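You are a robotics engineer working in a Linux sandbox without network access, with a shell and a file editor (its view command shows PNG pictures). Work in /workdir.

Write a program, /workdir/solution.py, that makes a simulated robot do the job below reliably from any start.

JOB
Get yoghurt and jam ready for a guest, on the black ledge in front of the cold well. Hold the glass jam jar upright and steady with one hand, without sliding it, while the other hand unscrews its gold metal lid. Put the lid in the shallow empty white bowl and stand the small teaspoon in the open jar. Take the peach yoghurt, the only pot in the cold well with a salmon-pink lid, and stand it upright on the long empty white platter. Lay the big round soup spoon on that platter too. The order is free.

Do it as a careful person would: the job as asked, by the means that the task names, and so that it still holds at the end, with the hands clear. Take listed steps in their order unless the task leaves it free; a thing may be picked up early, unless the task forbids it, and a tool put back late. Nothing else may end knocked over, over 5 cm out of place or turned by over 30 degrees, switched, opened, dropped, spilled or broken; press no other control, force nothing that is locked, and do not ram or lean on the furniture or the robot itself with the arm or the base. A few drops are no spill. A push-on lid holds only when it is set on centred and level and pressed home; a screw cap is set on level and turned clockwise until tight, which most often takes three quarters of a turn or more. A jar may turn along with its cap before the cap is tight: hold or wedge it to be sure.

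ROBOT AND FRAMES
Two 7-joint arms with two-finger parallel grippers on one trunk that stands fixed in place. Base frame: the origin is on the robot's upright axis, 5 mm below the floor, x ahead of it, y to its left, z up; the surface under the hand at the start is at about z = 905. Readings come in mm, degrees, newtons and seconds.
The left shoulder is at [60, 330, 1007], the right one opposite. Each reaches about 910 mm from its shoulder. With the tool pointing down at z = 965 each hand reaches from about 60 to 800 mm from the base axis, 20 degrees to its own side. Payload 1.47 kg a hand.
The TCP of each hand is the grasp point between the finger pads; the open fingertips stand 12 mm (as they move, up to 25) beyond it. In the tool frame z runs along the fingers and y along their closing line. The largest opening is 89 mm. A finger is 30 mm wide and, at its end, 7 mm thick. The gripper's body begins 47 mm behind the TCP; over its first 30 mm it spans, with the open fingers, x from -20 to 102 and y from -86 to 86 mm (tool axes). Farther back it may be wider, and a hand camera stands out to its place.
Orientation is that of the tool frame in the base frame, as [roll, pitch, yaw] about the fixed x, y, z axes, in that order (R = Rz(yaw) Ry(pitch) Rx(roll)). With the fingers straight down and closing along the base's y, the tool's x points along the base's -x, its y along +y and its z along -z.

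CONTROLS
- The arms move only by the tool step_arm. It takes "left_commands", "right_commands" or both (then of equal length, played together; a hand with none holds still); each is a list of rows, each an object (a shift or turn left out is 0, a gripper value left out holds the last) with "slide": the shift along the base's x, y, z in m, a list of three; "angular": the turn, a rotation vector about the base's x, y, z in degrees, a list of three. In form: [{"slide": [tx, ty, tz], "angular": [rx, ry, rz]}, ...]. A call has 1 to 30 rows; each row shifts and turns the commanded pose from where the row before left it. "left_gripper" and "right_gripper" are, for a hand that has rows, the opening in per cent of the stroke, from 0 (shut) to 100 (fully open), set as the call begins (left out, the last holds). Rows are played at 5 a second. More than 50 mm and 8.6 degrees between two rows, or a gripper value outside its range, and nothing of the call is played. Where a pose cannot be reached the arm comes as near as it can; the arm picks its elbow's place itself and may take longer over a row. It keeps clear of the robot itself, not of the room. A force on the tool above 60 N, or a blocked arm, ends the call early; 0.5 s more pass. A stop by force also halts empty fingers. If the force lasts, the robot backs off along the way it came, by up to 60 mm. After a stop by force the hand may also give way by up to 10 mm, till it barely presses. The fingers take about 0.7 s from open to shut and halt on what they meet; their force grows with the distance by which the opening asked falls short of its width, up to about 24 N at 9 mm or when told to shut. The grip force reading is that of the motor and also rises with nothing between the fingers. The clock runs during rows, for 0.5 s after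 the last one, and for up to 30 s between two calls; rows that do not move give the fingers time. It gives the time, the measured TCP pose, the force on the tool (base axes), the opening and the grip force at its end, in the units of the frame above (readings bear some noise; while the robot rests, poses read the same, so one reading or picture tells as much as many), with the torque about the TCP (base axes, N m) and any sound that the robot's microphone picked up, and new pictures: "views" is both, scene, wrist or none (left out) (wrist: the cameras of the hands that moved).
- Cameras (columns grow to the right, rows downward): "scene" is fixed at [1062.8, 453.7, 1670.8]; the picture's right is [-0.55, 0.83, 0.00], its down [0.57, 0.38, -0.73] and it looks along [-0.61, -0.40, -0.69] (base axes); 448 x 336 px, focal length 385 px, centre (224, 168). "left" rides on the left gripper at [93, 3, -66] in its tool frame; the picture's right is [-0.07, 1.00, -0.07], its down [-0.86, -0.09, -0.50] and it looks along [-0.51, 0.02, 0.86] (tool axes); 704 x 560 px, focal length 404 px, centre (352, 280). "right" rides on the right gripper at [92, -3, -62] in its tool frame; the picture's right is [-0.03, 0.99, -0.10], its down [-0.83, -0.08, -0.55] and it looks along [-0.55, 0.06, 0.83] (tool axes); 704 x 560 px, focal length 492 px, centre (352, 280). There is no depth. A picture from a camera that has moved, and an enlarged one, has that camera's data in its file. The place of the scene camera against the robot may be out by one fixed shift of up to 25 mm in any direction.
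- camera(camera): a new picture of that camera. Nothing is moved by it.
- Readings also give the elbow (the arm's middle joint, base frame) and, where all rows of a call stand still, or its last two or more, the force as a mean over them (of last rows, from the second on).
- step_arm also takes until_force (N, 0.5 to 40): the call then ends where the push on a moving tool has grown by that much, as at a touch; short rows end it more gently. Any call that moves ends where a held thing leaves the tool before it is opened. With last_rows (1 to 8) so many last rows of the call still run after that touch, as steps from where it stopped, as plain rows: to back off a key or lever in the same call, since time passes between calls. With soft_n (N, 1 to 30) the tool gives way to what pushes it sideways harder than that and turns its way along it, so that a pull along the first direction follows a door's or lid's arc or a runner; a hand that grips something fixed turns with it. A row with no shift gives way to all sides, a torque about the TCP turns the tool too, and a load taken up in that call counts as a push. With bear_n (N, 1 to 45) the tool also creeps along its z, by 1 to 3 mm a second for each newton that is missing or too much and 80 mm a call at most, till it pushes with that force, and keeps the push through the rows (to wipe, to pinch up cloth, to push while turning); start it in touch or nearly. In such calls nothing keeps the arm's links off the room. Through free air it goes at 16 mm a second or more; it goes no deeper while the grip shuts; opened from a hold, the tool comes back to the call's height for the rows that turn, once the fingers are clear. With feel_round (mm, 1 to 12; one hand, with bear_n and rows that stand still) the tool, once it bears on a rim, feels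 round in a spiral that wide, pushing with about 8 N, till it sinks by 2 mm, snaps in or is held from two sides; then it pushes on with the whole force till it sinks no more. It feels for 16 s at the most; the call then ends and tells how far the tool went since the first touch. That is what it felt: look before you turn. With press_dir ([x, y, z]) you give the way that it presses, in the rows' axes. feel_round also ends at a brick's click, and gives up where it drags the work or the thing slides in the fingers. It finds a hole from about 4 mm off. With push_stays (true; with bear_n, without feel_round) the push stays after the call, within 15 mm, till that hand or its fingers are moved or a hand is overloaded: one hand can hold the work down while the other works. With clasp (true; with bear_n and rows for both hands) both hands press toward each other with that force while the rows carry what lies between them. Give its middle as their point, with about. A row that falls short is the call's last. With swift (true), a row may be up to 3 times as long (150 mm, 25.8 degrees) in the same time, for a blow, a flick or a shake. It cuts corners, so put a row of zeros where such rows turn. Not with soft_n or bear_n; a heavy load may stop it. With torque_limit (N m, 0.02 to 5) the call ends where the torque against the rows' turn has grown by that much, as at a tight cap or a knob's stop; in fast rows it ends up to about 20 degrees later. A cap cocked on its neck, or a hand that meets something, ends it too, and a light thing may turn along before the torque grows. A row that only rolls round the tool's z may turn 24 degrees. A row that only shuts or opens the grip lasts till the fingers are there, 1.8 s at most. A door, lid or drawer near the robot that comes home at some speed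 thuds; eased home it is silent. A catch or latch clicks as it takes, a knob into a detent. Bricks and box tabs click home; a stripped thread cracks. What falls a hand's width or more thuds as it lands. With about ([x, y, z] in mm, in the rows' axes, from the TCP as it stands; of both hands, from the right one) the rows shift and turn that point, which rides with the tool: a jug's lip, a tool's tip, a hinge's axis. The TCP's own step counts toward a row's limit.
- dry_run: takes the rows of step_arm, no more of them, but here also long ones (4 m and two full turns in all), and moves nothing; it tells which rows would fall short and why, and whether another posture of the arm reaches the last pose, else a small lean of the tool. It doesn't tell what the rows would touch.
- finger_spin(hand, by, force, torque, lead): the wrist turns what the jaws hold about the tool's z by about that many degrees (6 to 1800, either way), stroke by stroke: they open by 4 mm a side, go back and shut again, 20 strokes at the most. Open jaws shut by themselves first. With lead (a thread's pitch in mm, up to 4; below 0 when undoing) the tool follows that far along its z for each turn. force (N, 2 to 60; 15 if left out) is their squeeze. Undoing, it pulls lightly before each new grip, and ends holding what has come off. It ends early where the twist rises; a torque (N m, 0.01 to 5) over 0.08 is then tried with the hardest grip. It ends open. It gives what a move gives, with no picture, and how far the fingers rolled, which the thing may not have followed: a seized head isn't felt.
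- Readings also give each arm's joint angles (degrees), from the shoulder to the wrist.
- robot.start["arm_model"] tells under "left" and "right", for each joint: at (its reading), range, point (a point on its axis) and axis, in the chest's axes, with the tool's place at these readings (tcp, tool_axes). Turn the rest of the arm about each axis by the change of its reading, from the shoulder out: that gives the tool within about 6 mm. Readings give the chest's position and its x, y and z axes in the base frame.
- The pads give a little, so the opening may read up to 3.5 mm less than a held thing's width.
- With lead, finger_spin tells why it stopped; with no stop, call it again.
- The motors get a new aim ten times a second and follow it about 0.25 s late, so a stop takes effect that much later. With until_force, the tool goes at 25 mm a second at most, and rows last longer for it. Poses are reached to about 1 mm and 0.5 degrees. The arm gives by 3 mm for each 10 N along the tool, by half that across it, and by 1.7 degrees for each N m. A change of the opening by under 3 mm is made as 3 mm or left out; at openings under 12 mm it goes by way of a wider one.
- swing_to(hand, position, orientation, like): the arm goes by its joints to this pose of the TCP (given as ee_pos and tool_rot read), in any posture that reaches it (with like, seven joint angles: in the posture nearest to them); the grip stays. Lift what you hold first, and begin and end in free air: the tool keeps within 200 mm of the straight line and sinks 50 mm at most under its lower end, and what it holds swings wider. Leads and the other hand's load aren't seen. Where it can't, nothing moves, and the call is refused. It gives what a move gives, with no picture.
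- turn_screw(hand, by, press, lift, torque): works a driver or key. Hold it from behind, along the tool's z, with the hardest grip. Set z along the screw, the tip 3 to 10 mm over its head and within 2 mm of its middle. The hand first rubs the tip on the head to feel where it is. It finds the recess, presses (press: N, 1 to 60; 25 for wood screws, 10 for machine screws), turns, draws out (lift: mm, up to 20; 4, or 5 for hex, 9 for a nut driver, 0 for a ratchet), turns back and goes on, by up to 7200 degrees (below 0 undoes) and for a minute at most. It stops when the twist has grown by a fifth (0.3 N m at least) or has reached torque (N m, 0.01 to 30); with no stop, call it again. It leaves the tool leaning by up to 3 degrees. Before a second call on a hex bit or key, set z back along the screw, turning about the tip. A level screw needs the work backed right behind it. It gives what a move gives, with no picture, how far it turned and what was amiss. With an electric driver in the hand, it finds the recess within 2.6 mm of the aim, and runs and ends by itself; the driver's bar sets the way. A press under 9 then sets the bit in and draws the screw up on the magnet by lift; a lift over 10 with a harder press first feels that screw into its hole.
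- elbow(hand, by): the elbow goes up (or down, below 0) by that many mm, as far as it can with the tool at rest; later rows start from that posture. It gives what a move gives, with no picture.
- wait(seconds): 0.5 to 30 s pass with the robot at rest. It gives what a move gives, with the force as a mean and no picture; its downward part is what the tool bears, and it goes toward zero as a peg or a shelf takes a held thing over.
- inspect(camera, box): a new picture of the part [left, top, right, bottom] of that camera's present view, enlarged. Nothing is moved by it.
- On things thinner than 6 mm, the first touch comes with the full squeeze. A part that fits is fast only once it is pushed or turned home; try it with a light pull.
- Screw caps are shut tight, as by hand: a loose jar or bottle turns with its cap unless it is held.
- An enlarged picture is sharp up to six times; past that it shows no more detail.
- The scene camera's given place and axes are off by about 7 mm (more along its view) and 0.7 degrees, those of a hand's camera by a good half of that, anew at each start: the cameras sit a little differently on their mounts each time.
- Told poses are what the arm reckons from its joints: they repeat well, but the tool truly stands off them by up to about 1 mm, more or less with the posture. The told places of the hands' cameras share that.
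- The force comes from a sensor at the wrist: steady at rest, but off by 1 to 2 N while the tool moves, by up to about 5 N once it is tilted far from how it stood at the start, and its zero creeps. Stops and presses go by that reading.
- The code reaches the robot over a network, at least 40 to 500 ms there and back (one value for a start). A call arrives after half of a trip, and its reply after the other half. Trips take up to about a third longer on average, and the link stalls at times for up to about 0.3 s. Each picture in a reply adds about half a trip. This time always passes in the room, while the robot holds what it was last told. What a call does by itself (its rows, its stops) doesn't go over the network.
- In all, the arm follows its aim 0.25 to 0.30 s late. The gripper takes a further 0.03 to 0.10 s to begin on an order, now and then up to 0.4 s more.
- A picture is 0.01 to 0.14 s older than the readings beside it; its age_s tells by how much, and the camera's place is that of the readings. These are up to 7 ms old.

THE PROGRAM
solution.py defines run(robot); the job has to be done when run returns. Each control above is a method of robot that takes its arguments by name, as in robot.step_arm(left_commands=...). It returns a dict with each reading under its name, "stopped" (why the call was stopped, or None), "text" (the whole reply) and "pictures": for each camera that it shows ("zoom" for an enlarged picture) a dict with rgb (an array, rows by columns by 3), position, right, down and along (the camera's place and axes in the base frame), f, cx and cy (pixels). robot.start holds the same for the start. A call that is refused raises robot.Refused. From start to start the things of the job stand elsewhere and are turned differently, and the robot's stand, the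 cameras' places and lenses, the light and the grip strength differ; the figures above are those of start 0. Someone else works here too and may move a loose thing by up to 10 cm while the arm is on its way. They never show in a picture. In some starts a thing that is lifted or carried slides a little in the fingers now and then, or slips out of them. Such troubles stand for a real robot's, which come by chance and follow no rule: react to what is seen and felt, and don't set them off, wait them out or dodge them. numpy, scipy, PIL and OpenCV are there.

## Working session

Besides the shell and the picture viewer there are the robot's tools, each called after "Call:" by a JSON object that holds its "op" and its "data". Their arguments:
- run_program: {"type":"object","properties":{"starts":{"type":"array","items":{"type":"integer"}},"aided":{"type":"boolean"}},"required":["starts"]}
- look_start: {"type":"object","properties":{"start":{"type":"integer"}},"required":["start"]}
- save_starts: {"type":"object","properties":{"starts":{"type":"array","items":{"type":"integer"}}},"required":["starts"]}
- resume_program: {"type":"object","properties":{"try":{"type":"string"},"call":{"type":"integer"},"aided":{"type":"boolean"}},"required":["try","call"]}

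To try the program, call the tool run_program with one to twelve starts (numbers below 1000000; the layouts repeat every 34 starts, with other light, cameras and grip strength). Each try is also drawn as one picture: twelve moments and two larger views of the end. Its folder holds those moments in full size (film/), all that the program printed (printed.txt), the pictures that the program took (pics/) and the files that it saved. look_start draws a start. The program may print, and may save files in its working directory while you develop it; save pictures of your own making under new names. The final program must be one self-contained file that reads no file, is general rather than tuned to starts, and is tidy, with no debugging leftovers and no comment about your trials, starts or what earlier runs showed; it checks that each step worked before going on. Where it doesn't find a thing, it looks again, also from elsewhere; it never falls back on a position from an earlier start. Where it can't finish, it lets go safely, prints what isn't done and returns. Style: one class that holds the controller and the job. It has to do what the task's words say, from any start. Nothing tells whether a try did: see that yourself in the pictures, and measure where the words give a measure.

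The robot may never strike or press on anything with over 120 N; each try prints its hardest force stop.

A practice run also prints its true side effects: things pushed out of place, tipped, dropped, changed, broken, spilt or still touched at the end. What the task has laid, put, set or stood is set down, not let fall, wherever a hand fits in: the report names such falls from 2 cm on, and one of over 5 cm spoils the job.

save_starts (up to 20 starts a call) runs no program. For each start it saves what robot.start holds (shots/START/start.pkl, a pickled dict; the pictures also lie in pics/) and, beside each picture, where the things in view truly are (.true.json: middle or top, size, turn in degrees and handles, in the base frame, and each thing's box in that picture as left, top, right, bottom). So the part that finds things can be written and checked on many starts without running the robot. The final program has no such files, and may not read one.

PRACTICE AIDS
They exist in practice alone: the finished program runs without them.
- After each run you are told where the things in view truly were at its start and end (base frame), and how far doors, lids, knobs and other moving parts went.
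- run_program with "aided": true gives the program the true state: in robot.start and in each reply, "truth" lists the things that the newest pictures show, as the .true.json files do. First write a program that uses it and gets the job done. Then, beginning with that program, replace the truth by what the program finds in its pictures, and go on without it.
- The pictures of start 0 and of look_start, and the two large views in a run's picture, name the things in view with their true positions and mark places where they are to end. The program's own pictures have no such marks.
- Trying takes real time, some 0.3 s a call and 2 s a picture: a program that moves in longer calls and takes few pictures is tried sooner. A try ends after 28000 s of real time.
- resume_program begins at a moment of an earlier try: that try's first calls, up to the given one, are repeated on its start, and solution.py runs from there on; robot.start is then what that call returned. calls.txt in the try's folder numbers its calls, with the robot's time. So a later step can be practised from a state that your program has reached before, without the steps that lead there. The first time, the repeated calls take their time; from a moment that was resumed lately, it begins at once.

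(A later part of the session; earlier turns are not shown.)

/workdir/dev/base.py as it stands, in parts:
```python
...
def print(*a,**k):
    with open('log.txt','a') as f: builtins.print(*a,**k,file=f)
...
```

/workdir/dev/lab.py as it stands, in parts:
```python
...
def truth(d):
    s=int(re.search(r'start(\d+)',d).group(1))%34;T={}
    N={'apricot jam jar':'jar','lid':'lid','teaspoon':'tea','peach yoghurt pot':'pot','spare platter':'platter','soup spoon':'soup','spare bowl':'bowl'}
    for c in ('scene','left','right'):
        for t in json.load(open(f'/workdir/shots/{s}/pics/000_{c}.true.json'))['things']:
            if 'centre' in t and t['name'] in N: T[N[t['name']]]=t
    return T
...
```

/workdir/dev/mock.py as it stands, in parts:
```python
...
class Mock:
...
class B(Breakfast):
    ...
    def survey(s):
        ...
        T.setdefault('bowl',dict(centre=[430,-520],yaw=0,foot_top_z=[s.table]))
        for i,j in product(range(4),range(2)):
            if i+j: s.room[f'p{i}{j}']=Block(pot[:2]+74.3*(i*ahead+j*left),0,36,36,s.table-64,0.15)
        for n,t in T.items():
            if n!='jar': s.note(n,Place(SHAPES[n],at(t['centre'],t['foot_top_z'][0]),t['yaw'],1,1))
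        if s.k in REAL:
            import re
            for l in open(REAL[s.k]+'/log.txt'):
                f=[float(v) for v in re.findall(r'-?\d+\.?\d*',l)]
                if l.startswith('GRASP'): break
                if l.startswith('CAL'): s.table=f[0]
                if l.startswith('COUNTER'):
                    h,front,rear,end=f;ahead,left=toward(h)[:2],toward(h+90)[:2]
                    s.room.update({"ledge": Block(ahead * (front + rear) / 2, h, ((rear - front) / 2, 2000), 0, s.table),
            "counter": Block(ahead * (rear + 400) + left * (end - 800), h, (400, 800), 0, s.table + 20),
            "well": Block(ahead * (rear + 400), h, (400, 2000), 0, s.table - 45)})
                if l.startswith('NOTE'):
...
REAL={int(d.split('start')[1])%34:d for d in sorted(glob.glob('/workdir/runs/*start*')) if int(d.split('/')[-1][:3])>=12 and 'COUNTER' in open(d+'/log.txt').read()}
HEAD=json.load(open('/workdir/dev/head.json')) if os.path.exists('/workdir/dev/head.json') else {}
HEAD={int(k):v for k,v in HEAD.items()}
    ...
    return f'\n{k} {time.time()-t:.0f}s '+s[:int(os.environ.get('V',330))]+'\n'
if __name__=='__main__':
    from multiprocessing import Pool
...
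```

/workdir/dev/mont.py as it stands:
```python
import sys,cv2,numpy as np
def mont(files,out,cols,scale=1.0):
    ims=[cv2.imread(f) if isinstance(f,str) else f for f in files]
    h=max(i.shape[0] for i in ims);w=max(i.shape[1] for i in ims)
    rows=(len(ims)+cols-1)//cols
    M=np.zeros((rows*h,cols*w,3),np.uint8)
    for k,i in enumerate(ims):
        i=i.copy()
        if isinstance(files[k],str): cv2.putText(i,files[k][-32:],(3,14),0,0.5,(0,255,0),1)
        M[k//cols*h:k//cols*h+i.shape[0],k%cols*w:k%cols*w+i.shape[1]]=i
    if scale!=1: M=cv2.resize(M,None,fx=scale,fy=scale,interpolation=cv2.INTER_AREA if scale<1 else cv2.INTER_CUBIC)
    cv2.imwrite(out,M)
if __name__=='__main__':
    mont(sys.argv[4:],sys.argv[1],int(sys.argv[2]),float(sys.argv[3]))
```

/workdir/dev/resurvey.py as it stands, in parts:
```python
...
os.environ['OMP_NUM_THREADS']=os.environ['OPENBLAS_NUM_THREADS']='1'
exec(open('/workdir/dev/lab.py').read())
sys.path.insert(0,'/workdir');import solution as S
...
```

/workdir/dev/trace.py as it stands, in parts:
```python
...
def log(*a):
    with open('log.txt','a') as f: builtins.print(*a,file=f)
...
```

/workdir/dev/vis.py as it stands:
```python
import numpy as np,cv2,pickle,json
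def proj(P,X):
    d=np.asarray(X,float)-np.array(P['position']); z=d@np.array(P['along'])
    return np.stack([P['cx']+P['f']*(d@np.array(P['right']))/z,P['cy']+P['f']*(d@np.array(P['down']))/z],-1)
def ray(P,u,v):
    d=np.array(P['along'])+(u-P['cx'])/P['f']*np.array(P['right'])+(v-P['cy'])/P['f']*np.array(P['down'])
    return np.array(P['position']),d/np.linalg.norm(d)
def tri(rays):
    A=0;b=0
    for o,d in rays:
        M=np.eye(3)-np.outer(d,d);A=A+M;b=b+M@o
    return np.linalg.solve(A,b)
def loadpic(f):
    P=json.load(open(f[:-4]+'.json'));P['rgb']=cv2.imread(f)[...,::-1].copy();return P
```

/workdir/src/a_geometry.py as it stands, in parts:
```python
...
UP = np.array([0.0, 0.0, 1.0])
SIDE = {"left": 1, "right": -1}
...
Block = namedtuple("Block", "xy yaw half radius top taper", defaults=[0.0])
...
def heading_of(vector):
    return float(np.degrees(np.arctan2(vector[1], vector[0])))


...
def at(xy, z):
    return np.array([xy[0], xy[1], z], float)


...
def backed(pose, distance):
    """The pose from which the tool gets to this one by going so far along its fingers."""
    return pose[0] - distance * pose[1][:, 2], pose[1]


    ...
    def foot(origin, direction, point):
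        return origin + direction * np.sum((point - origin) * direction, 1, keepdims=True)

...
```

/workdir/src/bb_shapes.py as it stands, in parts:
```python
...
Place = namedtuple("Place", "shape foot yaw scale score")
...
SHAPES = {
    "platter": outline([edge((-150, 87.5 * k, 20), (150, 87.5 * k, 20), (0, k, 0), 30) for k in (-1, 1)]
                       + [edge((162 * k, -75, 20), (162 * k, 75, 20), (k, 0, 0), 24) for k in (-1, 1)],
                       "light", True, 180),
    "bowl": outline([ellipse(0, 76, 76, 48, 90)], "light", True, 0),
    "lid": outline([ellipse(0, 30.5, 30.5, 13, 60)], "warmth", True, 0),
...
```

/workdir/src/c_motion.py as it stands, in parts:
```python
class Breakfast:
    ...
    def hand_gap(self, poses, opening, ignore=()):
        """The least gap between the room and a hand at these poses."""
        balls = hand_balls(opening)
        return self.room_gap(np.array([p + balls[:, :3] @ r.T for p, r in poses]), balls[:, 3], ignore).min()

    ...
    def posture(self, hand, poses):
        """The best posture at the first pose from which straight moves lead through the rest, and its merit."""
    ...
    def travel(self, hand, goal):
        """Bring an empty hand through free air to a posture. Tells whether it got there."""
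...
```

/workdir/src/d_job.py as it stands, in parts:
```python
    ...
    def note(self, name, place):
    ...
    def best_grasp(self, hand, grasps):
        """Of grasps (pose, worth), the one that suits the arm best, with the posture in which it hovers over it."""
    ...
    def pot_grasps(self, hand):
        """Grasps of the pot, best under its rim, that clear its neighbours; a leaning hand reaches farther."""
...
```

Call:
{"op": "run_program", "data": {"starts": [102,103,104,105,106,107,108,109,110,111,112,113], "aided": true}}

```text
start 102: the program ran to its end; ended at 485 s after 279 calls; force stops 0; side effects: none; picture: runs/023_start102/film.png
truly, at the start (base frame, mm): apricot jam jar middle [551.0, 44.0, 956.0], turned 161.0 degrees; lid middle [551.0, 44.0, 1004.0], turned 161.0 degrees; spare bowl top [476.0, -377.0, 911.0], turned 2.0 degrees; teaspoon middle [482.0, -205.0, 912.0], turned -68.0 degrees; jam top [551.0, 44.0, 909.0], turned 161.0 degrees; peach yoghurt pot middle [748.0, -274.0, 808.0], turned -23.0 degrees; spare platter middle [499.0, 369.0, 915.0], turned -19.0 degrees; soup spoon middle [417.0, 173.0, 914.0], turned -179.0 degrees; spare bowl middle [476.0, -377.0, 930.0], turned 2.0 degrees; fridge thermostat middle [310.0, -140.0, 795.0], turned to -25.0 degrees (shut -75.0, open 75.0); fridge switch middle [324.0, -56.0, 798.0], turned to 10.0 degrees (shut -10.0, open 10.0)
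truly, at the end (base frame, mm): apricot jam jar middle [551.0, 44.0, 956.0], turned 161.0 degrees; lid middle [477.0, -377.0, 918.0], turned 121.0 degrees; spare bowl top [476.0, -377.0, 911.0], turned 2.0 degrees; teaspoon middle [550.0, 45.0, 972.0], turned -56.0 degrees; peach yoghurt pot middle [413.0, 399.0, 942.0], turned -19.0 degrees; spare platter middle [499.0, 369.0, 915.0], turned -19.0 degrees; soup spoon middle [527.0, 344.0, 918.0], turned 173.0 degrees; foil lid middle [412.0, 397.0, 975.0], its own corners [[380.0, 383.0, 975.0], [429.0, 366.0, 975.0], [446.0, 415.0, 975.0], [397.0, 432.0, 975.0]], 100% lying open; spare bowl middle [476.0, -377.0, 930.0], turned 2.0 degrees
truly, parts that move: fridge thermostat turns from -75 (shut) to 75 (open) degrees: -25 at the start, -25 to -25 on the way, -25 at the end; fridge switch turns from -10 (shut) to 10 (open) degrees: 10 at the start, 10 to 10 on the way, 10 at the end; kitchen scale tare button slides from 0 (shut) to 2 (open) mm: -0 at the start, -0 to -0 on the way, -0 at the end
the soup spoon isn't where it was

start 103: the program ran to its end; ended at 421 s after 223 calls; force stops 0; side effects: none; picture: runs/023_start103/film.png
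truly, at the start (base frame, mm): apricot jam jar middle [368.0, 104.0, 946.0], turned -22.0 degrees; lid middle [368.0, 104.0, 995.0], turned 9.0 degrees; spare bowl top [441.0, -251.0, 901.0], turned -68.0 degrees; teaspoon middle [389.0, -67.0, 902.0], turned -146.0 degrees; jam top [368.0, 104.0, 899.0], turned -22.0 degrees; peach yoghurt pot middle [734.0, -216.0, 798.0], turned -14.0 degrees; spare platter middle [420.0, 366.0, 905.0], turned -86.0 degrees; soup spoon middle [293.0, 319.0, 904.0], turned -88.0 degrees; spare bowl middle [441.0, -251.0, 920.0], turned -68.0 degrees; foil lid middle [605.0, 14.0, 822.0], its own corners [[577.0, 8.0, 824.0], [616.0, -13.0, 831.0], [633.0, 21.0, 821.0], [594.0, 40.0, 814.0]], 100% lying open; cream cheese portion middle [605.0, 12.0, 814.0], turned -26.0 degrees; foil lid middle [634.0, 19.0, 823.0], its own corners [[625.0, 4.0, 845.0], [645.0, 43.0, 839.0], [644.0, 35.0, 801.0], [624.0, -3.0, 808.0]], 21% lying open; cream cheese portion middle [641.0, 16.0, 823.0], turned 62.0 degrees; foil lid middle [621.0, 58.0, 826.0], its own corners [[597.0, 55.0, 811.0], [614.0, 40.0, 850.0], [646.0, 61.0, 841.0], [628.0, 75.0, 804.0]], 64% lying open; cream cheese portion middle [625.0, 52.0, 822.0], turned -39.0 degrees
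truly, at the end (base frame, mm): apricot jam jar middle [368.0, 104.0, 946.0], turned -21.0 degrees; lid middle [441.0, -253.0, 908.0], turned -106.0 degrees; spare bowl top [442.0, -251.0, 901.0], turned -68.0 degrees; teaspoon middle [367.0, 105.0, 962.0], turned -59.0 degrees; jam top [368.0, 104.0, 899.0], turned -21.0 degrees; peach yoghurt pot middle [427.0, 272.0, 932.0], turned -13.0 degrees; spare platter middle [420.0, 366.0, 905.0], turned -86.0 degrees; soup spoon middle [403.0, 400.0, 908.0], turned -71.0 degrees; side plate middle [343.0, 858.0, 936.0], turned -91.0 degrees; foil lid middle [426.0, 270.0, 965.0], its own corners [[396.0, 253.0, 965.0], [446.0, 241.0, 965.0], [458.0, 291.0, 965.0], [407.0, 303.0, 965.0]], 100% lying open; side plate middle [343.0, 858.0, 929.0], turned -96.0 degrees; side plate middle [343.0, 858.0, 923.0], turned -84.0 degrees; side plate middle [343.0, 858.0, 917.0], turned -83.0 degrees; side plate middle [343.0, 858.0, 911.0], turned -90.0 degrees; side plate middle [343.0, 858.0, 905.0], turned -104.0 degrees; spare bowl middle [442.0, -251.0, 920.0], turned -68.0 degrees
truly, parts that move: kitchen scale tare button slides from 0 (shut) to 2 (open) mm: -0 at the start, -0 to -0 on the way, -0 at the end

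start 104: the program ran to its end; ended at 379 s after 234 calls; force stops 0; side effects: none; picture: runs/023_start104/film.png
truly, at the start (base frame, mm): apricot jam jar middle [479.0, 2.0, 944.0], turned 108.0 degrees; lid middle [479.0, 2.0, 992.0], turned 142.0 degrees; spare bowl top [461.0, -328.0, 899.0], turned 14.0 degrees; teaspoon middle [325.0, -359.0, 900.0], turned 88.0 degrees; peach yoghurt pot middle [717.0, -197.0, 796.0], turned -16.0 degrees; spare platter middle [415.0, 366.0, 903.0], turned 105.0 degrees; soup spoon middle [323.0, 31.0, 902.0], turned -80.0 degrees; spare bowl middle [461.0, -328.0, 917.0], turned 14.0 degrees
truly, at the end (base frame, mm): apricot jam jar middle [479.0, 3.0, 944.0], turned 109.0 degrees; lid middle [464.0, -326.0, 906.0], turned 23.0 degrees; spare bowl top [463.0, -327.0, 899.0], turned 14.0 degrees; teaspoon middle [480.0, 2.0, 960.0], turned 134.0 degrees; peach yoghurt pot middle [440.0, 277.0, 930.0], turned -1.0 degrees; spare platter middle [415.0, 366.0, 903.0], turned 105.0 degrees; soup spoon middle [392.0, 398.0, 906.0], turned -75.0 degrees; foil lid middle [440.0, 275.0, 963.0], its own corners [[414.0, 252.0, 963.0], [465.0, 251.0, 963.0], [467.0, 302.0, 963.0], [415.0, 303.0, 963.0]], 100% lying open; spare bowl middle [463.0, -327.0, 917.0], turned 14.0 degrees; side plate middle [377.0, 895.0, 915.0], turned -86.0 degrees; side plate middle [377.0, 895.0, 909.0], turned -92.0 degrees; side plate middle [377.0, 894.0, 903.0], turned -106.0 degrees
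truly, parts that move: kitchen scale tare button slides from 0 (shut) to 2 (open) mm: -0 at the start, -0 to -0 on the way, -0 at the end

start 105: the program ran to its end; ended at 468 s after 273 calls; force stops 0; side effects: none; picture: runs/023_start105/film.png
truly, at the start (base frame, mm): apricot jam jar middle [535.0, 39.0, 949.0], turned -165.0 degrees; lid middle [535.0, 39.0, 998.0], turned -77.0 degrees; spare bowl top [387.0, -362.0, 904.0], turned -29.0 degrees; teaspoon middle [420.0, 128.0, 905.0], turned -119.0 degrees; jam top [535.0, 39.0, 902.0], turned -165.0 degrees; peach yoghurt pot middle [754.0, -299.0, 801.0], turned -24.0 degrees; spare platter middle [555.0, 374.0, 908.0], turned -96.0 degrees; soup spoon middle [408.0, 343.0, 907.0], turned -95.0 degrees; spare bowl middle [387.0, -362.0, 923.0], turned -29.0 degrees; cold well thermostat middle [375.0, 361.0, 788.0], turned to -25.0 degrees (shut -75.0, open 75.0); fridge switch middle [335.0, -72.0, 790.0], turned to 10.0 degrees (shut -10.0, open 10.0); fridge thermostat middle [319.0, -156.0, 788.0], turned to -25.0 degrees (shut -75.0, open 75.0); cooling switch middle [391.0, 445.0, 790.0], turned to 10.0 degrees (shut -10.0, open 10.0)
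truly, at the end (base frame, mm): apricot jam jar middle [535.0, 39.0, 949.0], turned -165.0 degrees; lid middle [388.0, -360.0, 911.0], turned 172.0 degrees; spare bowl top [386.0, -362.0, 904.0], turned -29.0 degrees; peach yoghurt pot middle [546.0, 283.0, 935.0], turned -22.0 degrees; spare platter middle [555.0, 374.0, 908.0], turned -96.0 degrees; soup spoon middle [545.0, 411.0, 911.0], turned -96.0 degrees; spare bowl middle [386.0, -362.0, 923.0], turned -29.0 degrees; foil lid middle [545.0, 281.0, 968.0], its own corners [[512.0, 269.0, 968.0], [560.0, 250.0, 968.0], [579.0, 298.0, 968.0], [531.0, 317.0, 968.0]], 100% lying open
truly, parts that move: cold well thermostat turns from -75 (shut) to 75 (open) degrees: -25 at the start, -25 to -25 on the way, -25 at the end; fridge switch turns from -10 (shut) to 10 (open) degrees: 10 at the start, 10 to 10 on the way, 10 at the end; fridge thermostat turns from -75 (shut) to 75 (open) degrees: -25 at the start, -25 to -25 on the way, -25 at the end; cooling switch turns from -10 (shut) to 10 (open) degrees: 10 at the start, 10 to 10 on the way, 10 at the end; kitchen scale tare button slides from 0 (shut) to 2 (open) mm: -0 at the start, -0 to -0 on the way, -0 at the end; glass cupboard drawer slides from 0 (shut) to 475 (open) mm: 0 at the start, 0 to 0 on the way, 0 at the end
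the teaspoon isn't where it was

start 106: the program ran to its end; ended at 497 s after 263 calls; force stops 0; side effects: none; picture: runs/023_start106/film.png
truly, at the start (base frame, mm): apricot jam jar middle [505.0, -102.0, 948.0], turned 75.0 degrees; lid middle [505.0, -102.0, 996.0], turned 75.0 degrees; spare bowl top [513.0, -306.0, 902.0], turned 112.0 degrees; teaspoon middle [496.0, -478.0, 903.0], turned -29.0 degrees; jam top [505.0, -102.0, 900.0], turned 75.0 degrees; peach yoghurt pot middle [735.0, -309.0, 799.0], turned -19.0 degrees; spare platter middle [494.0, 162.0, 907.0], turned -91.0 degrees; soup spoon middle [344.0, 35.0, 906.0], turned -97.0 degrees; spare bowl middle [513.0, -306.0, 921.0], turned 112.0 degrees; fridge thermostat middle [288.0, -206.0, 786.0], turned to -25.0 degrees (shut -75.0, open 75.0); kitchen scale tare button middle [605.0, -572.0, 915.0], slid to -0.0 (shut 0.0, open 2.0); fridge switch middle [297.0, -121.0, 789.0], turned to 10.0 degrees (shut -10.0, open 10.0)
truly, at the end (base frame, mm): apricot jam jar middle [505.0, -103.0, 948.0], turned 75.0 degrees; lid middle [513.0, -305.0, 909.0], turned 36.0 degrees; spare bowl top [513.0, -305.0, 902.0], turned 112.0 degrees; teaspoon middle [505.0, -101.0, 963.0], turned -66.0 degrees; jam top [505.0, -103.0, 900.0], turned 75.0 degrees; peach yoghurt pot middle [492.0, 72.0, 933.0], turned -4.0 degrees; spare platter middle [494.0, 162.0, 907.0], turned -91.0 degrees; soup spoon middle [478.0, 199.0, 910.0], turned 71.0 degrees; side plate middle [445.0, 797.0, 937.0], turned -96.0 degrees; side plate middle [445.0, 797.0, 931.0], turned -101.0 degrees; side plate middle [445.0, 797.0, 925.0], turned -89.0 degrees; side plate middle [445.0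, 797.0, 919.0], turned -89.0 degrees; side plate middle [445.0, 797.0, 913.0], turned -95.0 degrees; side plate middle [445.0, 797.0, 906.0], turned -109.0 degrees; kitchen scale tare button middle [605.0, -572.0, 915.0], slid to -0.0 (shut 0.0, open 2.0); spare bowl middle [513.0, -305.0, 921.0], turned 112.0 degrees
truly, parts that move: fridge thermostat turns from -75 (shut) to 75 (open) degrees: -25 at the start, -25 to -25 on the way, -25 at the end; kitchen scale tare button slides from 0 (shut) to 2 (open) mm: -0 at the start, -0 to -0 on the way, -0 at the end; fridge switch turns from -10 (shut) to 10 (open) degrees: 10 at the start, 10 to 10 on the way, 10 at the end
the soup spoon isn't where it was

start 107: the program ran to its end; ended at 372 s after 226 calls; force stops 0; side effects: none; picture: runs/023_start107/film.png
truly, at the start (base frame, mm): apricot jam jar middle [354.0, -208.0, 948.0], turned 29.0 degrees; lid middle [354.0, -208.0, 997.0], turned 93.0 degrees; spare bowl top [366.0, -578.0, 902.0], turned -102.0 degrees; teaspoon middle [288.0, -386.0, 903.0], turned -18.0 degrees; peach yoghurt pot middle [677.0, -382.0, 799.0], turned -25.0 degrees; spare platter middle [460.0, 61.0, 907.0], turned -97.0 degrees; soup spoon middle [335.0, 33.0, 906.0], turned -104.0 degrees; spare bowl middle [366.0, -578.0, 921.0], turned -102.0 degrees; fridge switch middle [262.0, -149.0, 789.0], turned to 10.0 degrees (shut -10.0, open 10.0); fridge thermostat middle [244.0, -233.0, 786.0], turned to -25.0 degrees (shut -75.0, open 75.0); kitchen scale tare button middle [496.0, -637.0, 915.0], slid to -0.0 (shut 0.0, open 2.0); foil lid middle [595.0, -130.0, 824.0], its own corners [[566.0, -131.0, 826.0], [601.0, -160.0, 833.0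], [624.0, -129.0, 822.0], [590.0, -103.0, 816.0]], 100% lying open
truly, at the end (base frame, mm): apricot jam jar middle [355.0, -208.0, 948.0], turned 30.0 degrees; lid middle [364.0, -580.0, 909.0], turned -56.0 degrees; spare bowl top [365.0, -579.0, 902.0], turned -102.0 degrees; teaspoon middle [353.0, -207.0, 963.0], turned -33.0 degrees; jam top [355.0, -208.0, 900.0], turned 30.0 degrees; peach yoghurt pot middle [449.0, -30.0, 933.0], turned -10.0 degrees; spare platter middle [460.0, 61.0, 907.0], turned -97.0 degrees; soup spoon middle [449.0, 96.0, 910.0], turned -98.0 degrees; spare bowl middle [365.0, -579.0, 921.0], turned -102.0 degrees; kitchen scale tare button middle [496.0, -637.0, 915.0], slid to -0.0 (shut 0.0, open 2.0); cereal bowl middle [512.0, -784.0, 930.0], turned -58.0 degrees; kitchen scale middle [595.0, -613.0, 905.0], turned -109.0 degrees
truly, parts that move: fridge switch turns from -10 (shut) to 10 (open) degrees: 10 at the start, 10 to 10 on the way, 10 at the end; fridge thermostat turns from -75 (shut) to 75 (open) degrees: -25 at the start, -25 to -25 on the way, -25 at the end; kitchen scale tare button slides from 0 (shut) to 2 (open) mm: -0 at the start, -0 to -0 on the way, -0 at the end; glass cupboard drawer slides from 0 (shut) to 475 (open) mm: 0 at the start, 0 to 0 on the way, 0 at the end

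start 108: the program ran to its end; ended at 603 s after 357 calls; force stops 0; side effects: none; picture: runs/023_start108/film.png
truly, at the start (base frame, mm): apricot jam jar middle [389.0, -120.0, 951.0], turned -4.0 degrees; lid middle [389.0, -120.0, 1000.0], turned 78.0 degrees; spare bowl top [512.0, -333.0, 905.0], turned 99.0 degrees; teaspoon middle [513.0, -144.0, 907.0], turned -16.0 degrees; jam top [389.0, -120.0, 903.0], turned -4.0 degrees; peach yoghurt pot middle [778.0, -188.0, 802.0], turned -16.0 degrees; spare platter middle [492.0, 245.0, 910.0], turned -88.0 degrees; soup spoon middle [355.0, 191.0, 909.0], turned -84.0 degrees; spare bowl middle [512.0, -333.0, 924.0], turned 99.0 degrees; fridge thermostat middle [327.0, -109.0, 790.0], turned to -25.0 degrees (shut -75.0, open 75.0); fridge switch middle [331.0, -23.0, 792.0], turned to 10.0 degrees (shut -10.0, open 10.0); kitchen scale tare button middle [621.0, -421.0, 919.0], slid to -0.0 (shut 0.0, open 2.0)
truly, at the end (base frame, mm): apricot jam jar middle [390.0, -117.0, 951.0], turned -2.0 degrees; lid middle [511.0, -332.0, 912.0], turned -41.0 degrees; spare bowl top [511.0, -331.0, 905.0], turned 100.0 degrees; teaspoon middle [390.0, -116.0, 966.0], turned -91.0 degrees; jam top [390.0, -117.0, 903.0], turned -2.0 degrees; peach yoghurt pot middle [778.0, -188.0, 802.0], turned -16.0 degrees; spare platter middle [492.0, 245.0, 910.0], turned -88.0 degrees; soup spoon middle [476.0, 282.0, 913.0], turned -73.0 degrees; spare bowl middle [511.0, -331.0, 924.0], turned 100.0 degrees; side plate middle [428.0, 901.0, 940.0], turned -93.0 degrees
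truly, parts that move: fridge thermostat turns from -75 (shut) to 75 (open) degrees: -25 at the start, -25 to -25 on the way, -25 at the end; fridge switch turns from -10 (shut) to 10 (open) degrees: 10 at the start, 10 to 10 on the way, 10 at the end; kitchen scale tare button slides from 0 (shut) to 2 (open) mm: -0 at the start, -0 to -0 on the way, -0 at the end; glass cupboard drawer slides from 0 (shut) to 475 (open) mm: 0 at the start, 0 to 0 on the way, 0 at the end; cold well thermostat turns from -75 (shut) to 75 (open) degrees: -25 at the start, -25 to -25 on the way, -25 at the end
no hand has a way to the pot
no hand has a way to the pot
no hand has a way to the pot
no hand has a way to the pot
no hand has a way to the pot
no hand has a way to the pot
no hand has a way to the pot
no hand has a way to the pot
no hand has a way to the pot
no hand has a way to the pot
not done: the pot hasn't been brought to the platter

start 109: the program ran to its end; ended at 512 s after 287 calls; force stops 0; side effects: none; picture: runs/023_start109/film.png
truly, at the start (base frame, mm): apricot jam jar middle [524.0, 191.0, 952.0], turned 24.0 degrees; lid middle [524.0, 191.0, 1001.0], turned 45.0 degrees; spare bowl top [536.0, 22.0, 907.0], turned 0.0 degrees; teaspoon middle [360.0, 143.0, 908.0], turned -70.0 degrees; jam top [524.0, 191.0, 905.0], turned 24.0 degrees; peach yoghurt pot middle [772.0, -247.0, 804.0], turned -19.0 degrees; spare platter middle [512.0, 421.0, 911.0], turned -91.0 degrees; soup spoon middle [365.0, 399.0, 910.0], turned -90.0 degrees; spare bowl middle [536.0, 22.0, 926.0], turned 0.0 degrees; cold well thermostat middle [333.0, 376.0, 791.0], turned to -25.0 degrees (shut -75.0, open 75.0); cooling switch middle [342.0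, 461.0, 793.0], turned to 10.0 degrees (shut -10.0, open 10.0)
truly, at the end (base frame, mm): apricot jam jar middle [524.0, 191.0, 952.0], turned 24.0 degrees; lid middle [536.0, 22.0, 914.0], turned 7.0 degrees; spare bowl top [535.0, 22.0, 907.0], turned 0.0 degrees; teaspoon middle [523.0, 190.0, 968.0], turned 60.0 degrees; peach yoghurt pot middle [511.0, 329.0, 938.0], turned -18.0 degrees; spare platter middle [512.0, 421.0, 911.0], turned -91.0 degrees; soup spoon middle [499.0, 457.0, 914.0], turned 89.0 degrees; foil lid middle [510.0, 327.0, 971.0], its own corners [[478.0, 313.0, 971.0], [527.0, 297.0, 971.0], [543.0, 346.0, 971.0], [494.0, 362.0, 971.0]], 100% lying open
truly, parts that move: cold well thermostat turns from -75 (shut) to 75 (open) degrees: -25 at the start, -25 to -25 on the way, -25 at the end; cooling switch turns from -10 (shut) to 10 (open) degrees: 10 at the start, 10 to 10 on the way, 10 at the end; fridge thermostat turns from -75 (shut) to 75 (open) degrees: -25 at the start, -25 to -25 on the way, -25 at the end; fridge switch turns from -10 (shut) to 10 (open) degrees: 10 at the start, 10 to 10 on the way, 10 at the end; kitchen scale tare button slides from 0 (shut) to 2 (open) mm: -0 at the start, -0 to -0 on the way, -0 at the end; canopy light switch turns from -10 (shut) to 10 (open) degrees: 10 at the start, 10 to 10 on the way, 10 at the end
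the soup spoon isn't where it was

start 110: the program ran to its end; ended at 1055 s after 606 calls; force stops 0; side effects: none; picture: runs/023_start110/film.png
truly, at the start (base frame, mm): apricot jam jar middle [469.0, -286.0, 951.0], turned -24.0 degrees; lid middle [469.0, -286.0, 1000.0], turned 5.0 degrees; spare bowl top [438.0, -513.0, 906.0], turned 14.0 degrees; teaspoon middle [322.0, -290.0, 907.0], turned 85.0 degrees; jam top [469.0, -286.0, 904.0], turned -24.0 degrees; peach yoghurt pot middle [715.0, -349.0, 803.0], turned -23.0 degrees; spare platter middle [476.0, 14.0, 910.0], turned -95.0 degrees; soup spoon middle [337.0, -27.0, 909.0], turned -92.0 degrees; spare bowl middle [438.0, -513.0, 925.0], turned 14.0 degrees; kitchen scale tare button middle [548.0, -641.0, 919.0], slid to -0.0 (shut 0.0, open 2.0)
truly, at the end (base frame, mm): apricot jam jar middle [469.0, -287.0, 951.0], turned -24.0 degrees; lid middle [438.0, -513.0, 913.0], turned -32.0 degrees; spare bowl top [438.0, -513.0, 906.0], turned 14.0 degrees; peach yoghurt pot middle [464.0, -80.0, 937.0], turned -24.0 degrees; spare platter middle [476.0, 14.0, 910.0], turned -95.0 degrees; soup spoon middle [415.0, 30.0, 918.0], turned 165.0 degrees; spare bowl middle [438.0, -513.0, 925.0], turned 14.0 degrees; kitchen scale tare button middle [548.0, -641.0, 919.0], slid to -0.0 (shut 0.0, open 2.0)
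truly, parts that move: kitchen scale tare button slides from 0 (shut) to 2 (open) mm: -0 at the start, -0 to -0 on the way, -0 at the end; fridge switch turns from -10 (shut) to 10 (open) degrees: 10 at the start, 10 to 10 on the way, 10 at the end; fridge thermostat turns from -75 (shut) to 75 (open) degrees: -25 at the start, -25 to -25 on the way, -25 at the end; cold well thermostat turns from -75 (shut) to 75 (open) degrees: -25 at the start, -25 to -25 on the way, -25 at the end; glass cupboard drawer slides from 0 (shut) to 475 (open) mm: 0 at the start, 0 to 0 on the way, 0 at the end; cooling switch turns from -10 (shut) to 10 (open) degrees: 10 at the start, 10 to 10 on the way, 10 at the end; canopy light switch turns from -10 (shut) to 10 (open) degrees: 10 at the start, 10 to 10 on the way, 10 at the end
the right hand met something on its way to the soup spoon
the soup spoon didn't get to the platter
the soup spoon slipped out of the left hand
the soup spoon is not to be seen
the soup spoon is not to be seen
the soup spoon is not to be seen
the soup spoon is not to be seen
the soup spoon is not to be seen
the soup spoon is not to be seen
the soup spoon is not to be seen
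the soup spoon is not to be seen
not done: the soup spoon hasn't been brought to the platter

start 111: the program ran to its end; ended at 673 s after 397 calls; force stops 0; side effects: none; picture: runs/023_start111/film.png
truly, at the start (base frame, mm): apricot jam jar middle [423.0, -110.0, 942.0], turned 148.0 degrees; lid middle [423.0, -110.0, 991.0], turned -133.0 degrees; spare bowl top [411.0, -492.0, 897.0], turned 138.0 degrees; teaspoon middle [539.0, -146.0, 898.0], turned -75.0 degrees; jam top [423.0, -110.0, 895.0], turned 148.0 degrees; peach yoghurt pot middle [729.0, -304.0, 794.0], turned -23.0 degrees; spare platter middle [510.0, 270.0, 901.0], turned -95.0 degrees; soup spoon middle [358.0, 189.0, 900.0], turned -94.0 degrees; fridge thermostat middle [291.0, -169.0, 781.0], turned to -25.0 degrees (shut -75.0, open 75.0); fridge switch middle [306.0, -85.0, 784.0], turned to 10.0 degrees (shut -10.0, open 10.0); spare bowl middle [411.0, -492.0, 916.0], turned 138.0 degrees
truly, at the end (base frame, mm): apricot jam jar middle [423.0, -110.0, 942.0], turned 148.0 degrees; lid middle [412.0, -492.0, 904.0], turned 113.0 degrees; spare bowl top [411.0, -492.0, 897.0], turned 138.0 degrees; teaspoon middle [422.0, -110.0, 958.0], turned -25.0 degrees; jam top [423.0, -110.0, 895.0], turned 148.0 degrees; peach yoghurt pot middle [729.0, -304.0, 794.0], turned -23.0 degrees; spare platter middle [510.0, 270.0, 901.0], turned -95.0 degrees; soup spoon middle [499.0, 306.0, 904.0], turned -95.0 degrees; spare bowl middle [411.0, -492.0, 916.0], turned 138.0 degrees; side plate middle [519.0, 820.0, 932.0], turned -100.0 degrees; side plate middle [519.0, 820.0, 926.0], turned -105.0 degrees; side plate middle [519.0, 820.0, 919.0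], turned -93.0 degrees; side plate middle [519.0, 820.0, 913.0], turned -93.0 degrees; side plate middle [519.0, 820.0, 907.0], turned -99.0 degrees
truly, parts that move: fridge thermostat turns from -75 (shut) to 75 (open) degrees: -25 at the start, -25 to -25 on the way, -25 at the end; fridge switch turns from -10 (shut) to 10 (open) degrees: 10 at the start, 10 to 10 on the way, 10 at the end; kitchen scale tare button slides from 0 (shut) to 2 (open) mm: -0 at the start, -0 to -0 on the way, -0 at the end; cold well thermostat turns from -75 (shut) to 75 (open) degrees: -25 at the start, -25 to -25 on the way, -25 at the end; glass cupboard drawer slides from 0 (shut) to 475 (open) mm: 0 at the start, 0 to 0 on the way, 0 at the end
no hand has a way to the pot
no hand has a way to the pot
no hand has a way to the pot
no hand has a way to the pot
no hand has a way to the pot
the teaspoon isn't where it was
no hand has a way to the pot
no hand has a way to the pot
no hand has a way to the pot
no hand has a way to the pot
no hand has a way to the pot
not done: the pot hasn't been brought to the platter

start 112: the program ran to its end; ended at 472 s after 273 calls; force stops 0; side effects: none; picture: runs/023_start112/film.png
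truly, at the start (base frame, mm): apricot jam jar middle [380.0, -273.0, 955.0], turned 28.0 degrees; lid middle [380.0, -273.0, 1003.0], turned 28.0 degrees; spare bowl top [411.0, -463.0, 910.0], turned 3.0 degrees; teaspoon middle [293.0, -376.0, 911.0], turned -94.0 degrees; jam top [380.0, -273.0, 908.0], turned 28.0 degrees; peach yoghurt pot middle [686.0, -334.0, 807.0], turned -22.0 degrees; spare platter middle [470.0, 104.0, 914.0], turned 88.0 degrees; soup spoon middle [314.0, -27.0, 913.0], turned -102.0 degrees; spare bowl middle [411.0, -463.0, 929.0], turned 3.0 degrees; kitchen scale tare button middle [555.0, -613.0, 923.0], slid to -0.0 (shut 0.0, open 2.0); kitchen scale middle [650.0, -577.0, 913.0], turned -102.0 degrees; foil lid middle [685.0, -336.0, 840.0], its own corners [[653.0, -348.0, 840.0], [701.0, -367.0, 840.0], [720.0, -320.0, 840.0], [672.0, -300.0, 840.0]], 100% lying open
truly, at the end (base frame, mm): apricot jam jar middle [381.0, -272.0, 955.0], turned 29.0 degrees; lid middle [412.0, -465.0, 917.0], turned -12.0 degrees; spare bowl top [411.0, -464.0, 910.0], turned 3.0 degrees; teaspoon middle [381.0, -271.0, 971.0], turned -93.0 degrees; jam top [381.0, -272.0, 908.0], turned 29.0 degrees; peach yoghurt pot middle [467.0, 12.0, 941.0], turned -21.0 degrees; spare platter middle [470.0, 104.0, 914.0], turned 88.0 degrees; soup spoon middle [458.0, 140.0, 917.0], turned -77.0 degrees; spare bowl middle [411.0, -464.0, 929.0], turned 3.0 degrees; kitchen scale tare button middle [555.0, -613.0, 923.0], slid to -0.0 (shut 0.0, open 2.0)
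truly, parts that move: kitchen scale tare button slides from 0 (shut) to 2 (open) mm: -0 at the start, -0 to -0 on the way, -0 at the end; fridge thermostat turns from -75 (shut) to 75 (open) degrees: -25 at the start, -25 to -25 on the way, -25 at the end; glass cupboard drawer slides from 0 (shut) to 475 (open) mm: 0 at the start, 0 to 0 on the way, 0 at the end
the soup spoon didn't get to the platter
the soup spoon slipped out of the left hand
the teaspoon isn't where it was

start 113: the program ran to its end; ended at 376 s after 224 calls; force stops 0; side effects: none; picture: runs/023_start113/film.png
truly, at the start (base frame, mm): apricot jam jar middle [275.0, -170.0, 953.0], turned 162.0 degrees; lid middle [275.0, -170.0, 1001.0], turned -161.0 degrees; spare bowl top [378.0, -520.0, 907.0], turned 139.0 degrees; teaspoon middle [444.0, -269.0, 908.0], turned 96.0 degrees; peach yoghurt pot middle [679.0, -316.0, 804.0], turned -22.0 degrees; spare platter middle [473.0, 266.0, 912.0], turned 88.0 degrees; soup spoon middle [300.0, 197.0, 910.0], turned -102.0 degrees; spare bowl middle [378.0, -520.0, 926.0], turned 139.0 degrees; kitchen scale tare button middle [505.0, -556.0, 920.0], slid to -0.0 (shut 0.0, open 2.0); fridge thermostat middle [239.0, -187.0, 791.0], turned to -25.0 degrees (shut -75.0, open 75.0); kitchen scale middle [607.0, -549.0, 910.0], turned -118.0 degrees; foil lid middle [608.0, -28.0, 833.0], its own corners [[584.0, -27.0, 818.0], [598.0, -44.0, 857.0], [633.0, -28.0, 848.0], [617.0, -12.0, 810.0]], 64% lying open; foil lid middle [609.0, 2.0, 827.0], its own corners [[590.0, 23.0, 820.0], [593.0, -22.0, 817.0], [628.0, -18.0, 833.0], [624.0, 25.0, 836.0]], 100% lying open; cream cheese portion middle [610.0,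 -34.0, 829.0], turned -47.0 degrees; foil lid middle [585.0, -68.0, 829.0], its own corners [[556.0, -70.0, 830.0], [592.0, -97.0, 838.0], [614.0, -66.0, 827.0], [578.0, -41.0, 821.0]], 100% lying open; cream cheese portion middle [612.0, 3.0, 819.0], turned -85.0 degrees
truly, at the end (base frame, mm): apricot jam jar middle [274.0, -170.0, 953.0], turned 162.0 degrees; lid middle [377.0, -521.0, 914.0], turned 81.0 degrees; spare bowl top [377.0, -521.0, 907.0], turned 139.0 degrees; jam top [274.0, -170.0, 905.0], turned 162.0 degrees; peach yoghurt pot middle [468.0, 173.0, 938.0], turned -5.0 degrees; spare platter middle [473.0, 266.0, 912.0], turned 88.0 degrees; soup spoon middle [459.0, 301.0, 914.0], turned -92.0 degrees; spare bowl middle [377.0, -521.0, 926.0], turned 139.0 degrees; kitchen scale tare button middle [505.0, -556.0, 920.0], slid to -0.0 (shut 0.0, open 2.0); kitchen scale middle [607.0, -549.0, 910.0], turned -118.0 degrees
truly, parts that move: kitchen scale tare button slides from 0 (shut) to 2 (open) mm: -0 at the start, -0 to -0 on the way, -0 at the end; fridge thermostat turns from -75 (shut) to 75 (open) degrees: -25 at the start, -25 to -25 on the way, -25 at the end; cold well thermostat turns from -75 (shut) to 75 (open) degrees: -25 at the start, -25 to -25 on the way, -25 at the end; glass cupboard drawer slides from 0 (shut) to 475 (open) mm: 0 at the start, 0 to 0 on the way, 0 at the end
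```

```bash
cd /workdir && for s in 108 111; do echo == $s; sed -n '1,/GRASP/p' runs/023_start$s/log.txt | grep -e '^POTS' -e '^COUNTER' -e '^NOTE pot' -e '^CAL' | cut -c1-110; grep '^NOTE pot' runs/023_start$s/log.txt | head -4; done; grep -h -e '^COUNTER' -e '^GRASP pot' runs/01[2-8]_start6/log.txt runs/01[2-8]_start9/log.txt
```

```text
== 108
CAL 898.950253623175 307 {'left': array([-0.88335288,  3.32585538, -0.48648554, -0.24961263, -0.06035829,
COUNTER 2.0 328 614 -334
POTS [ 852. -187.  769.] 0.88 [37, 37]
POTS [ 926. -189.  768.] 0.88 [37, 37]
POTS [1003. -113.  767.] 0.85 [41]
POTS [ 777. -187.  770.] 0.76 [16, 10, 11]
POTS [ 779. -112.  768.] 0.9 [37, 37, 37]
POTS [1064.  131.  769.] 0.56 [13]
POTS [ 852. -114.  770.] 0.52 [-14]
NOTE pot [ 777.1 -186.5  770.3] 0.0 1.004 0.74
NOTE pot [ 777.1 -186.8  770.5] -0.0 1.007 0.82
NOTE pot [ 777.  -186.5  770.4] 0.0 1.007 0.82
NOTE pot [ 777.1 -186.8  770.6] -0.0 1.007 0.81
== 111
CAL 891.1681110374129 473 {'left': array([-2.22073179, -0.66057838, -3.71310387,  0.28105974,  0.06998949,
COUNTER -5.0 308 598 -358
POTS [ 960. -261.  761.] 0.98 [38, 37]
POTS [ 877. -324.  760.] 0.95 [37, 37]
POTS [ 951. -334.  759.] 0.89 [-15, -15]
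POTS [ 739. -230.  761.] 0.86 [38, 37, 32]
POTS [ 887. -250.  761.] 0.89 [37, 37]
POTS [ 813. -240.  761.] 0.7 [-25, -14, -13]
POTS [ 803. -313.  760.] 0.85 [33, 37, 37]
POTS [ 729. -303.  761.] 0.86 [11, 11, 11, 11]
POTS [ 919. -293.  761.] 0.53 [42]
POTS [1050.  -22.  762.] 0.49 [6]
NOTE pot [ 729.8 -302.5  760.7] 0.0 1.002 0.81
NOTE pot [ 729.3 -303.5  761.7] -0.0 0.979 0.9
NOTE pot [ 729.3 -303.2  761.6] 0.0 0.988 0.9
NOTE pot [ 729.4 -303.2  761.4] 0.0 0.986 0.88
COUNTER 2.25 328 614 -340
GRASP pot right [ 775.7 -190.   830.8] 45 30
COUNTER -5.0 308 598 -358
GRASP pot right [ 729.1 -303.3  799.3] 38 10 [  5.   0. -29.]
```

```bash
cd /workdir && cat > dev/potdiag.py <<'E'
import sys,re;sys.path.insert(0,'/workdir/dev')
from mock import *
def setup(d,upto='TROUBLE no hand has a way to the pot'):
    k=int(d.split('start')[1])%34;REAL[k]=d;S.log=lambda *a:None
    r=Mock(k);b=B(r);b.k=k;b.seed=0;b.survey()
    for key in [key for key in b.room if re.match(r'p\d\d',key)]: del b.room[key]
    for l in open(d+'/log.txt'):
        f=[float(v) for v in re.findall(r'-?\d+\.?\d*',l)]
        if l.startswith(upto) or l.startswith('GRASP pot'): break
        if l.startswith('POTS') and f[2]<800 and np.linalg.norm(f[:2]-b.places['pot'].foot[:2])>5: b.room[f'pot at {f[:3]}']=Block(np.array(f[:2]),0,35.5,35.5,f[2]+66,0.15)
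        if l.startswith('NOTE'):
            n=l[5:l.index('[')-1];b.note(n,Place(SHAPES[n],np.array(f[:3]),*f[3:]))
    return b
if __name__=='__main__':
  for d in sys.argv[1:]:
    b=setup(d)
    for h in SIDE:
        G=b.pot_grasps(h);print(d,h,len(G))
        if h=='right':
            for pose,w in sorted(G,key=lambda g:-g[1])[:12]:
                hover=backed(pose,100)
                print(round(w),round(heading_of(pose[1][:,0])),round(np.degrees(np.arcsin(pose[1][2,0]))),(pose[1].T@(b.places['pot'].foot+66*UP-pose[0])).round(),round(b.hand_gap([hover],89)),b.posture(h,[hover,pose,(at(pose[0],b.table+110),pose[1])])[1])
            c=b.best_grasp(h,G);print(c is not None, c and b.travel(h,c[1]))
E
python3 dev/potdiag.py runs/023_start108 runs/023_start111; grep -B6 -m1 'TROUBLE no hand' runs/023_start111/log.txt | cut -c1-200
```

```text
runs/023_start108 left 143
runs/023_start108 right 145
142 43 10 [  5.  -0. -29.] 37 -inf
141 43 24 [ 13.  -0. -29.] 24 16.719751431837018
138 47 10 [  5.  -0. -29.] 37 -inf
136 47 24 [ 13.  -0. -29.] 25 17.921141834833612
135 43 10 [  8.  -0. -29.] 36 -inf
135 47 10 [  8.  -0. -29.] 36 -inf
135 39 10 [  8.   0. -29.] 36 -inf
131 51 10 [  8.  -0. -29.] 36 -inf
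129 43 17 [  9.  -0. -29.] 32 7.996640044922786
129 43 24 [ 10.   0. -29.] 27 18.979768829014347
125 47 17 [  9.  -0. -29.] 32 4.816383509812075
124 39 10 [ 11.   0. -29.] 36 -inf
True True
runs/023_start111 left 103
runs/023_start111 right 103
166 38 10 [  5.   0. -29.] 35 27.998462756847772
165 34 10 [  8.   0. -29.] 35 28.771892423273407
165 38 10 [  8.   0. -29.] 35 28.722500977175926
158 42 10 [  8.   0. -29.] 35 27.96418241967307
154 34 10 [  5.  -0. -29.] 35 28.758700004274342
154 30 10 [ 11.   0. -29.] 34 28.7873291381148
154 34 10 [ 11.  -0. -29.] 34 28.75502118735178
154 38 10 [ 11.  -0. -29.] 34 28.707640032043194
154 42 10 [ 11.   0. -29.] 34 28.657942960383906
152 38 17 [  9.   0. -29.] 30 28.03536917591566
150 34 17 [ 12.   0. -29.] 29 28.053726007591838
150 38 17 [ 12.   0. -29.] 29 28.00949912556889
True True
POTS [ 740. -230.  761.] 0.84 [33, 33, 39, 37, 41]
POTS [ 802. -313.  762.] 0.81 [33, 37, 37, 38]
POTS [ 730. -303.  761.] 0.81 [13, 12, 11]
POTS [1023.   18.  761.] 0.52 [-7]
FIND pot 9 [([730.0, -303.0, 761.0], 0, 0.81)]
NOTE pot [ 729.8 -302.5  760.7] 0.0 1.002 0.81
TROUBLE no hand has a way to the pot
```

```bash
cd /workdir && cat > /tmp/a.py <<'E'
exec(open('/workdir/dev/lab.py').read())
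real=[];ghost=[]
for d in sorted(glob.glob('runs/01[5-9]*')+glob.glob('runs/02[2-9]*')):
    p=np.array(truth(d)['pot']['centre']);got=False
    for l in open(d+'/log.txt'):
        if l.startswith('FIND pot'): break
        if l.startswith('POTS') and l.count('[')==2:
            f=[float(v) for v in re.findall(r'-?\d+\.?\d*',l)];off=f[:2]-p[:2]
            if np.linalg.norm(off)<8: real.append((f[3],len(f)-4,round(np.median(f[4:]))));got=True
            elif not(-40<off[0]<260 and -50<off[1]<110) or f[3]<0.6: ghost.append((d[5:].replace('_start',':'),[int(v) for v in f[:3]],f[3],[int(v) for v in f[4:]]))
    if not got: print('missed',d)
print(sorted(real));[print(g) for g in ghost]
E
python3 /tmp/a.py
```

```text
missed runs/015_start4
missed runs/015_start7
missed runs/015_start8
missed runs/016_start12
missed runs/016_start21
missed runs/016_start23
missed runs/016_start33
[(0.65, 5, 8), (0.67, 3, 12), (0.68, 2, 1), (0.7, 3, 10), (0.7, 3, 11), (0.7, 4, 6), (0.71, 3, 13), (0.72, 4, 13), (0.72, 5, 14), (0.73, 4, 2), (0.75, 3, 9), (0.76, 3, 2), (0.76, 3, 11), (0.76, 4, 13), (0.77, 3, 12), (0.77, 7, 8), (0.78, 3, 1), (0.78, 3, 8), (0.78, 5, 8), (0.78, 6, 14), (0.79, 3, 4), (0.79, 3, 4), (0.8, 4, 10), (0.81, 2, 2), (0.81, 2, 16), (0.81, 3, 8), (0.82, 6, 7), (0.83, 4, 11), (0.84, 2, 8), (0.84, 2, 10), (0.85, 2, 7), (0.85, 2, 10), (0.85, 5, 8), (0.86, 4, 11), (0.88, 2, 0), (0.88, 4, 14), (0.88, 5, 13), (0.89, 3, 6), (0.89, 6, 16), (0.89, 6, 16), (0.9, 2, 7)]
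('018:25', [974, -246, 771], 0.54, [42])
('018:26', [913, -241, 778], 0.54, [42])
('018:27', [789, -107, 769], 0.47, [1, -16, -19])
('018:28', [1044, 168, 777], 0.53, [19])
('018:29', [856, -269, 779], 0.53, [42])
('018:31', [984, 280, 775], 0.47, [130])
('018:31', [542, 90, 905], 0.53, [23])
('022:7', [707, 155, 769], 0.61, [-124])
('023:103', [806, -141, 768], 0.55, [-12, -15])
('023:107', [868, -379, 766], 0.52, [48, 52])
('023:108', [1064, 131, 769], 0.56, [13])
('023:108', [852, -114, 770], 0.52, [-14])
('023:109', [850, -177, 773], 0.59, [-8, -10])
('023:111', [919, -293, 761], 0.53, [42])
('023:111', [1050, -22, 762], 0.49, [6])
('023:112', [879, -323, 773], 0.51, [50])
```

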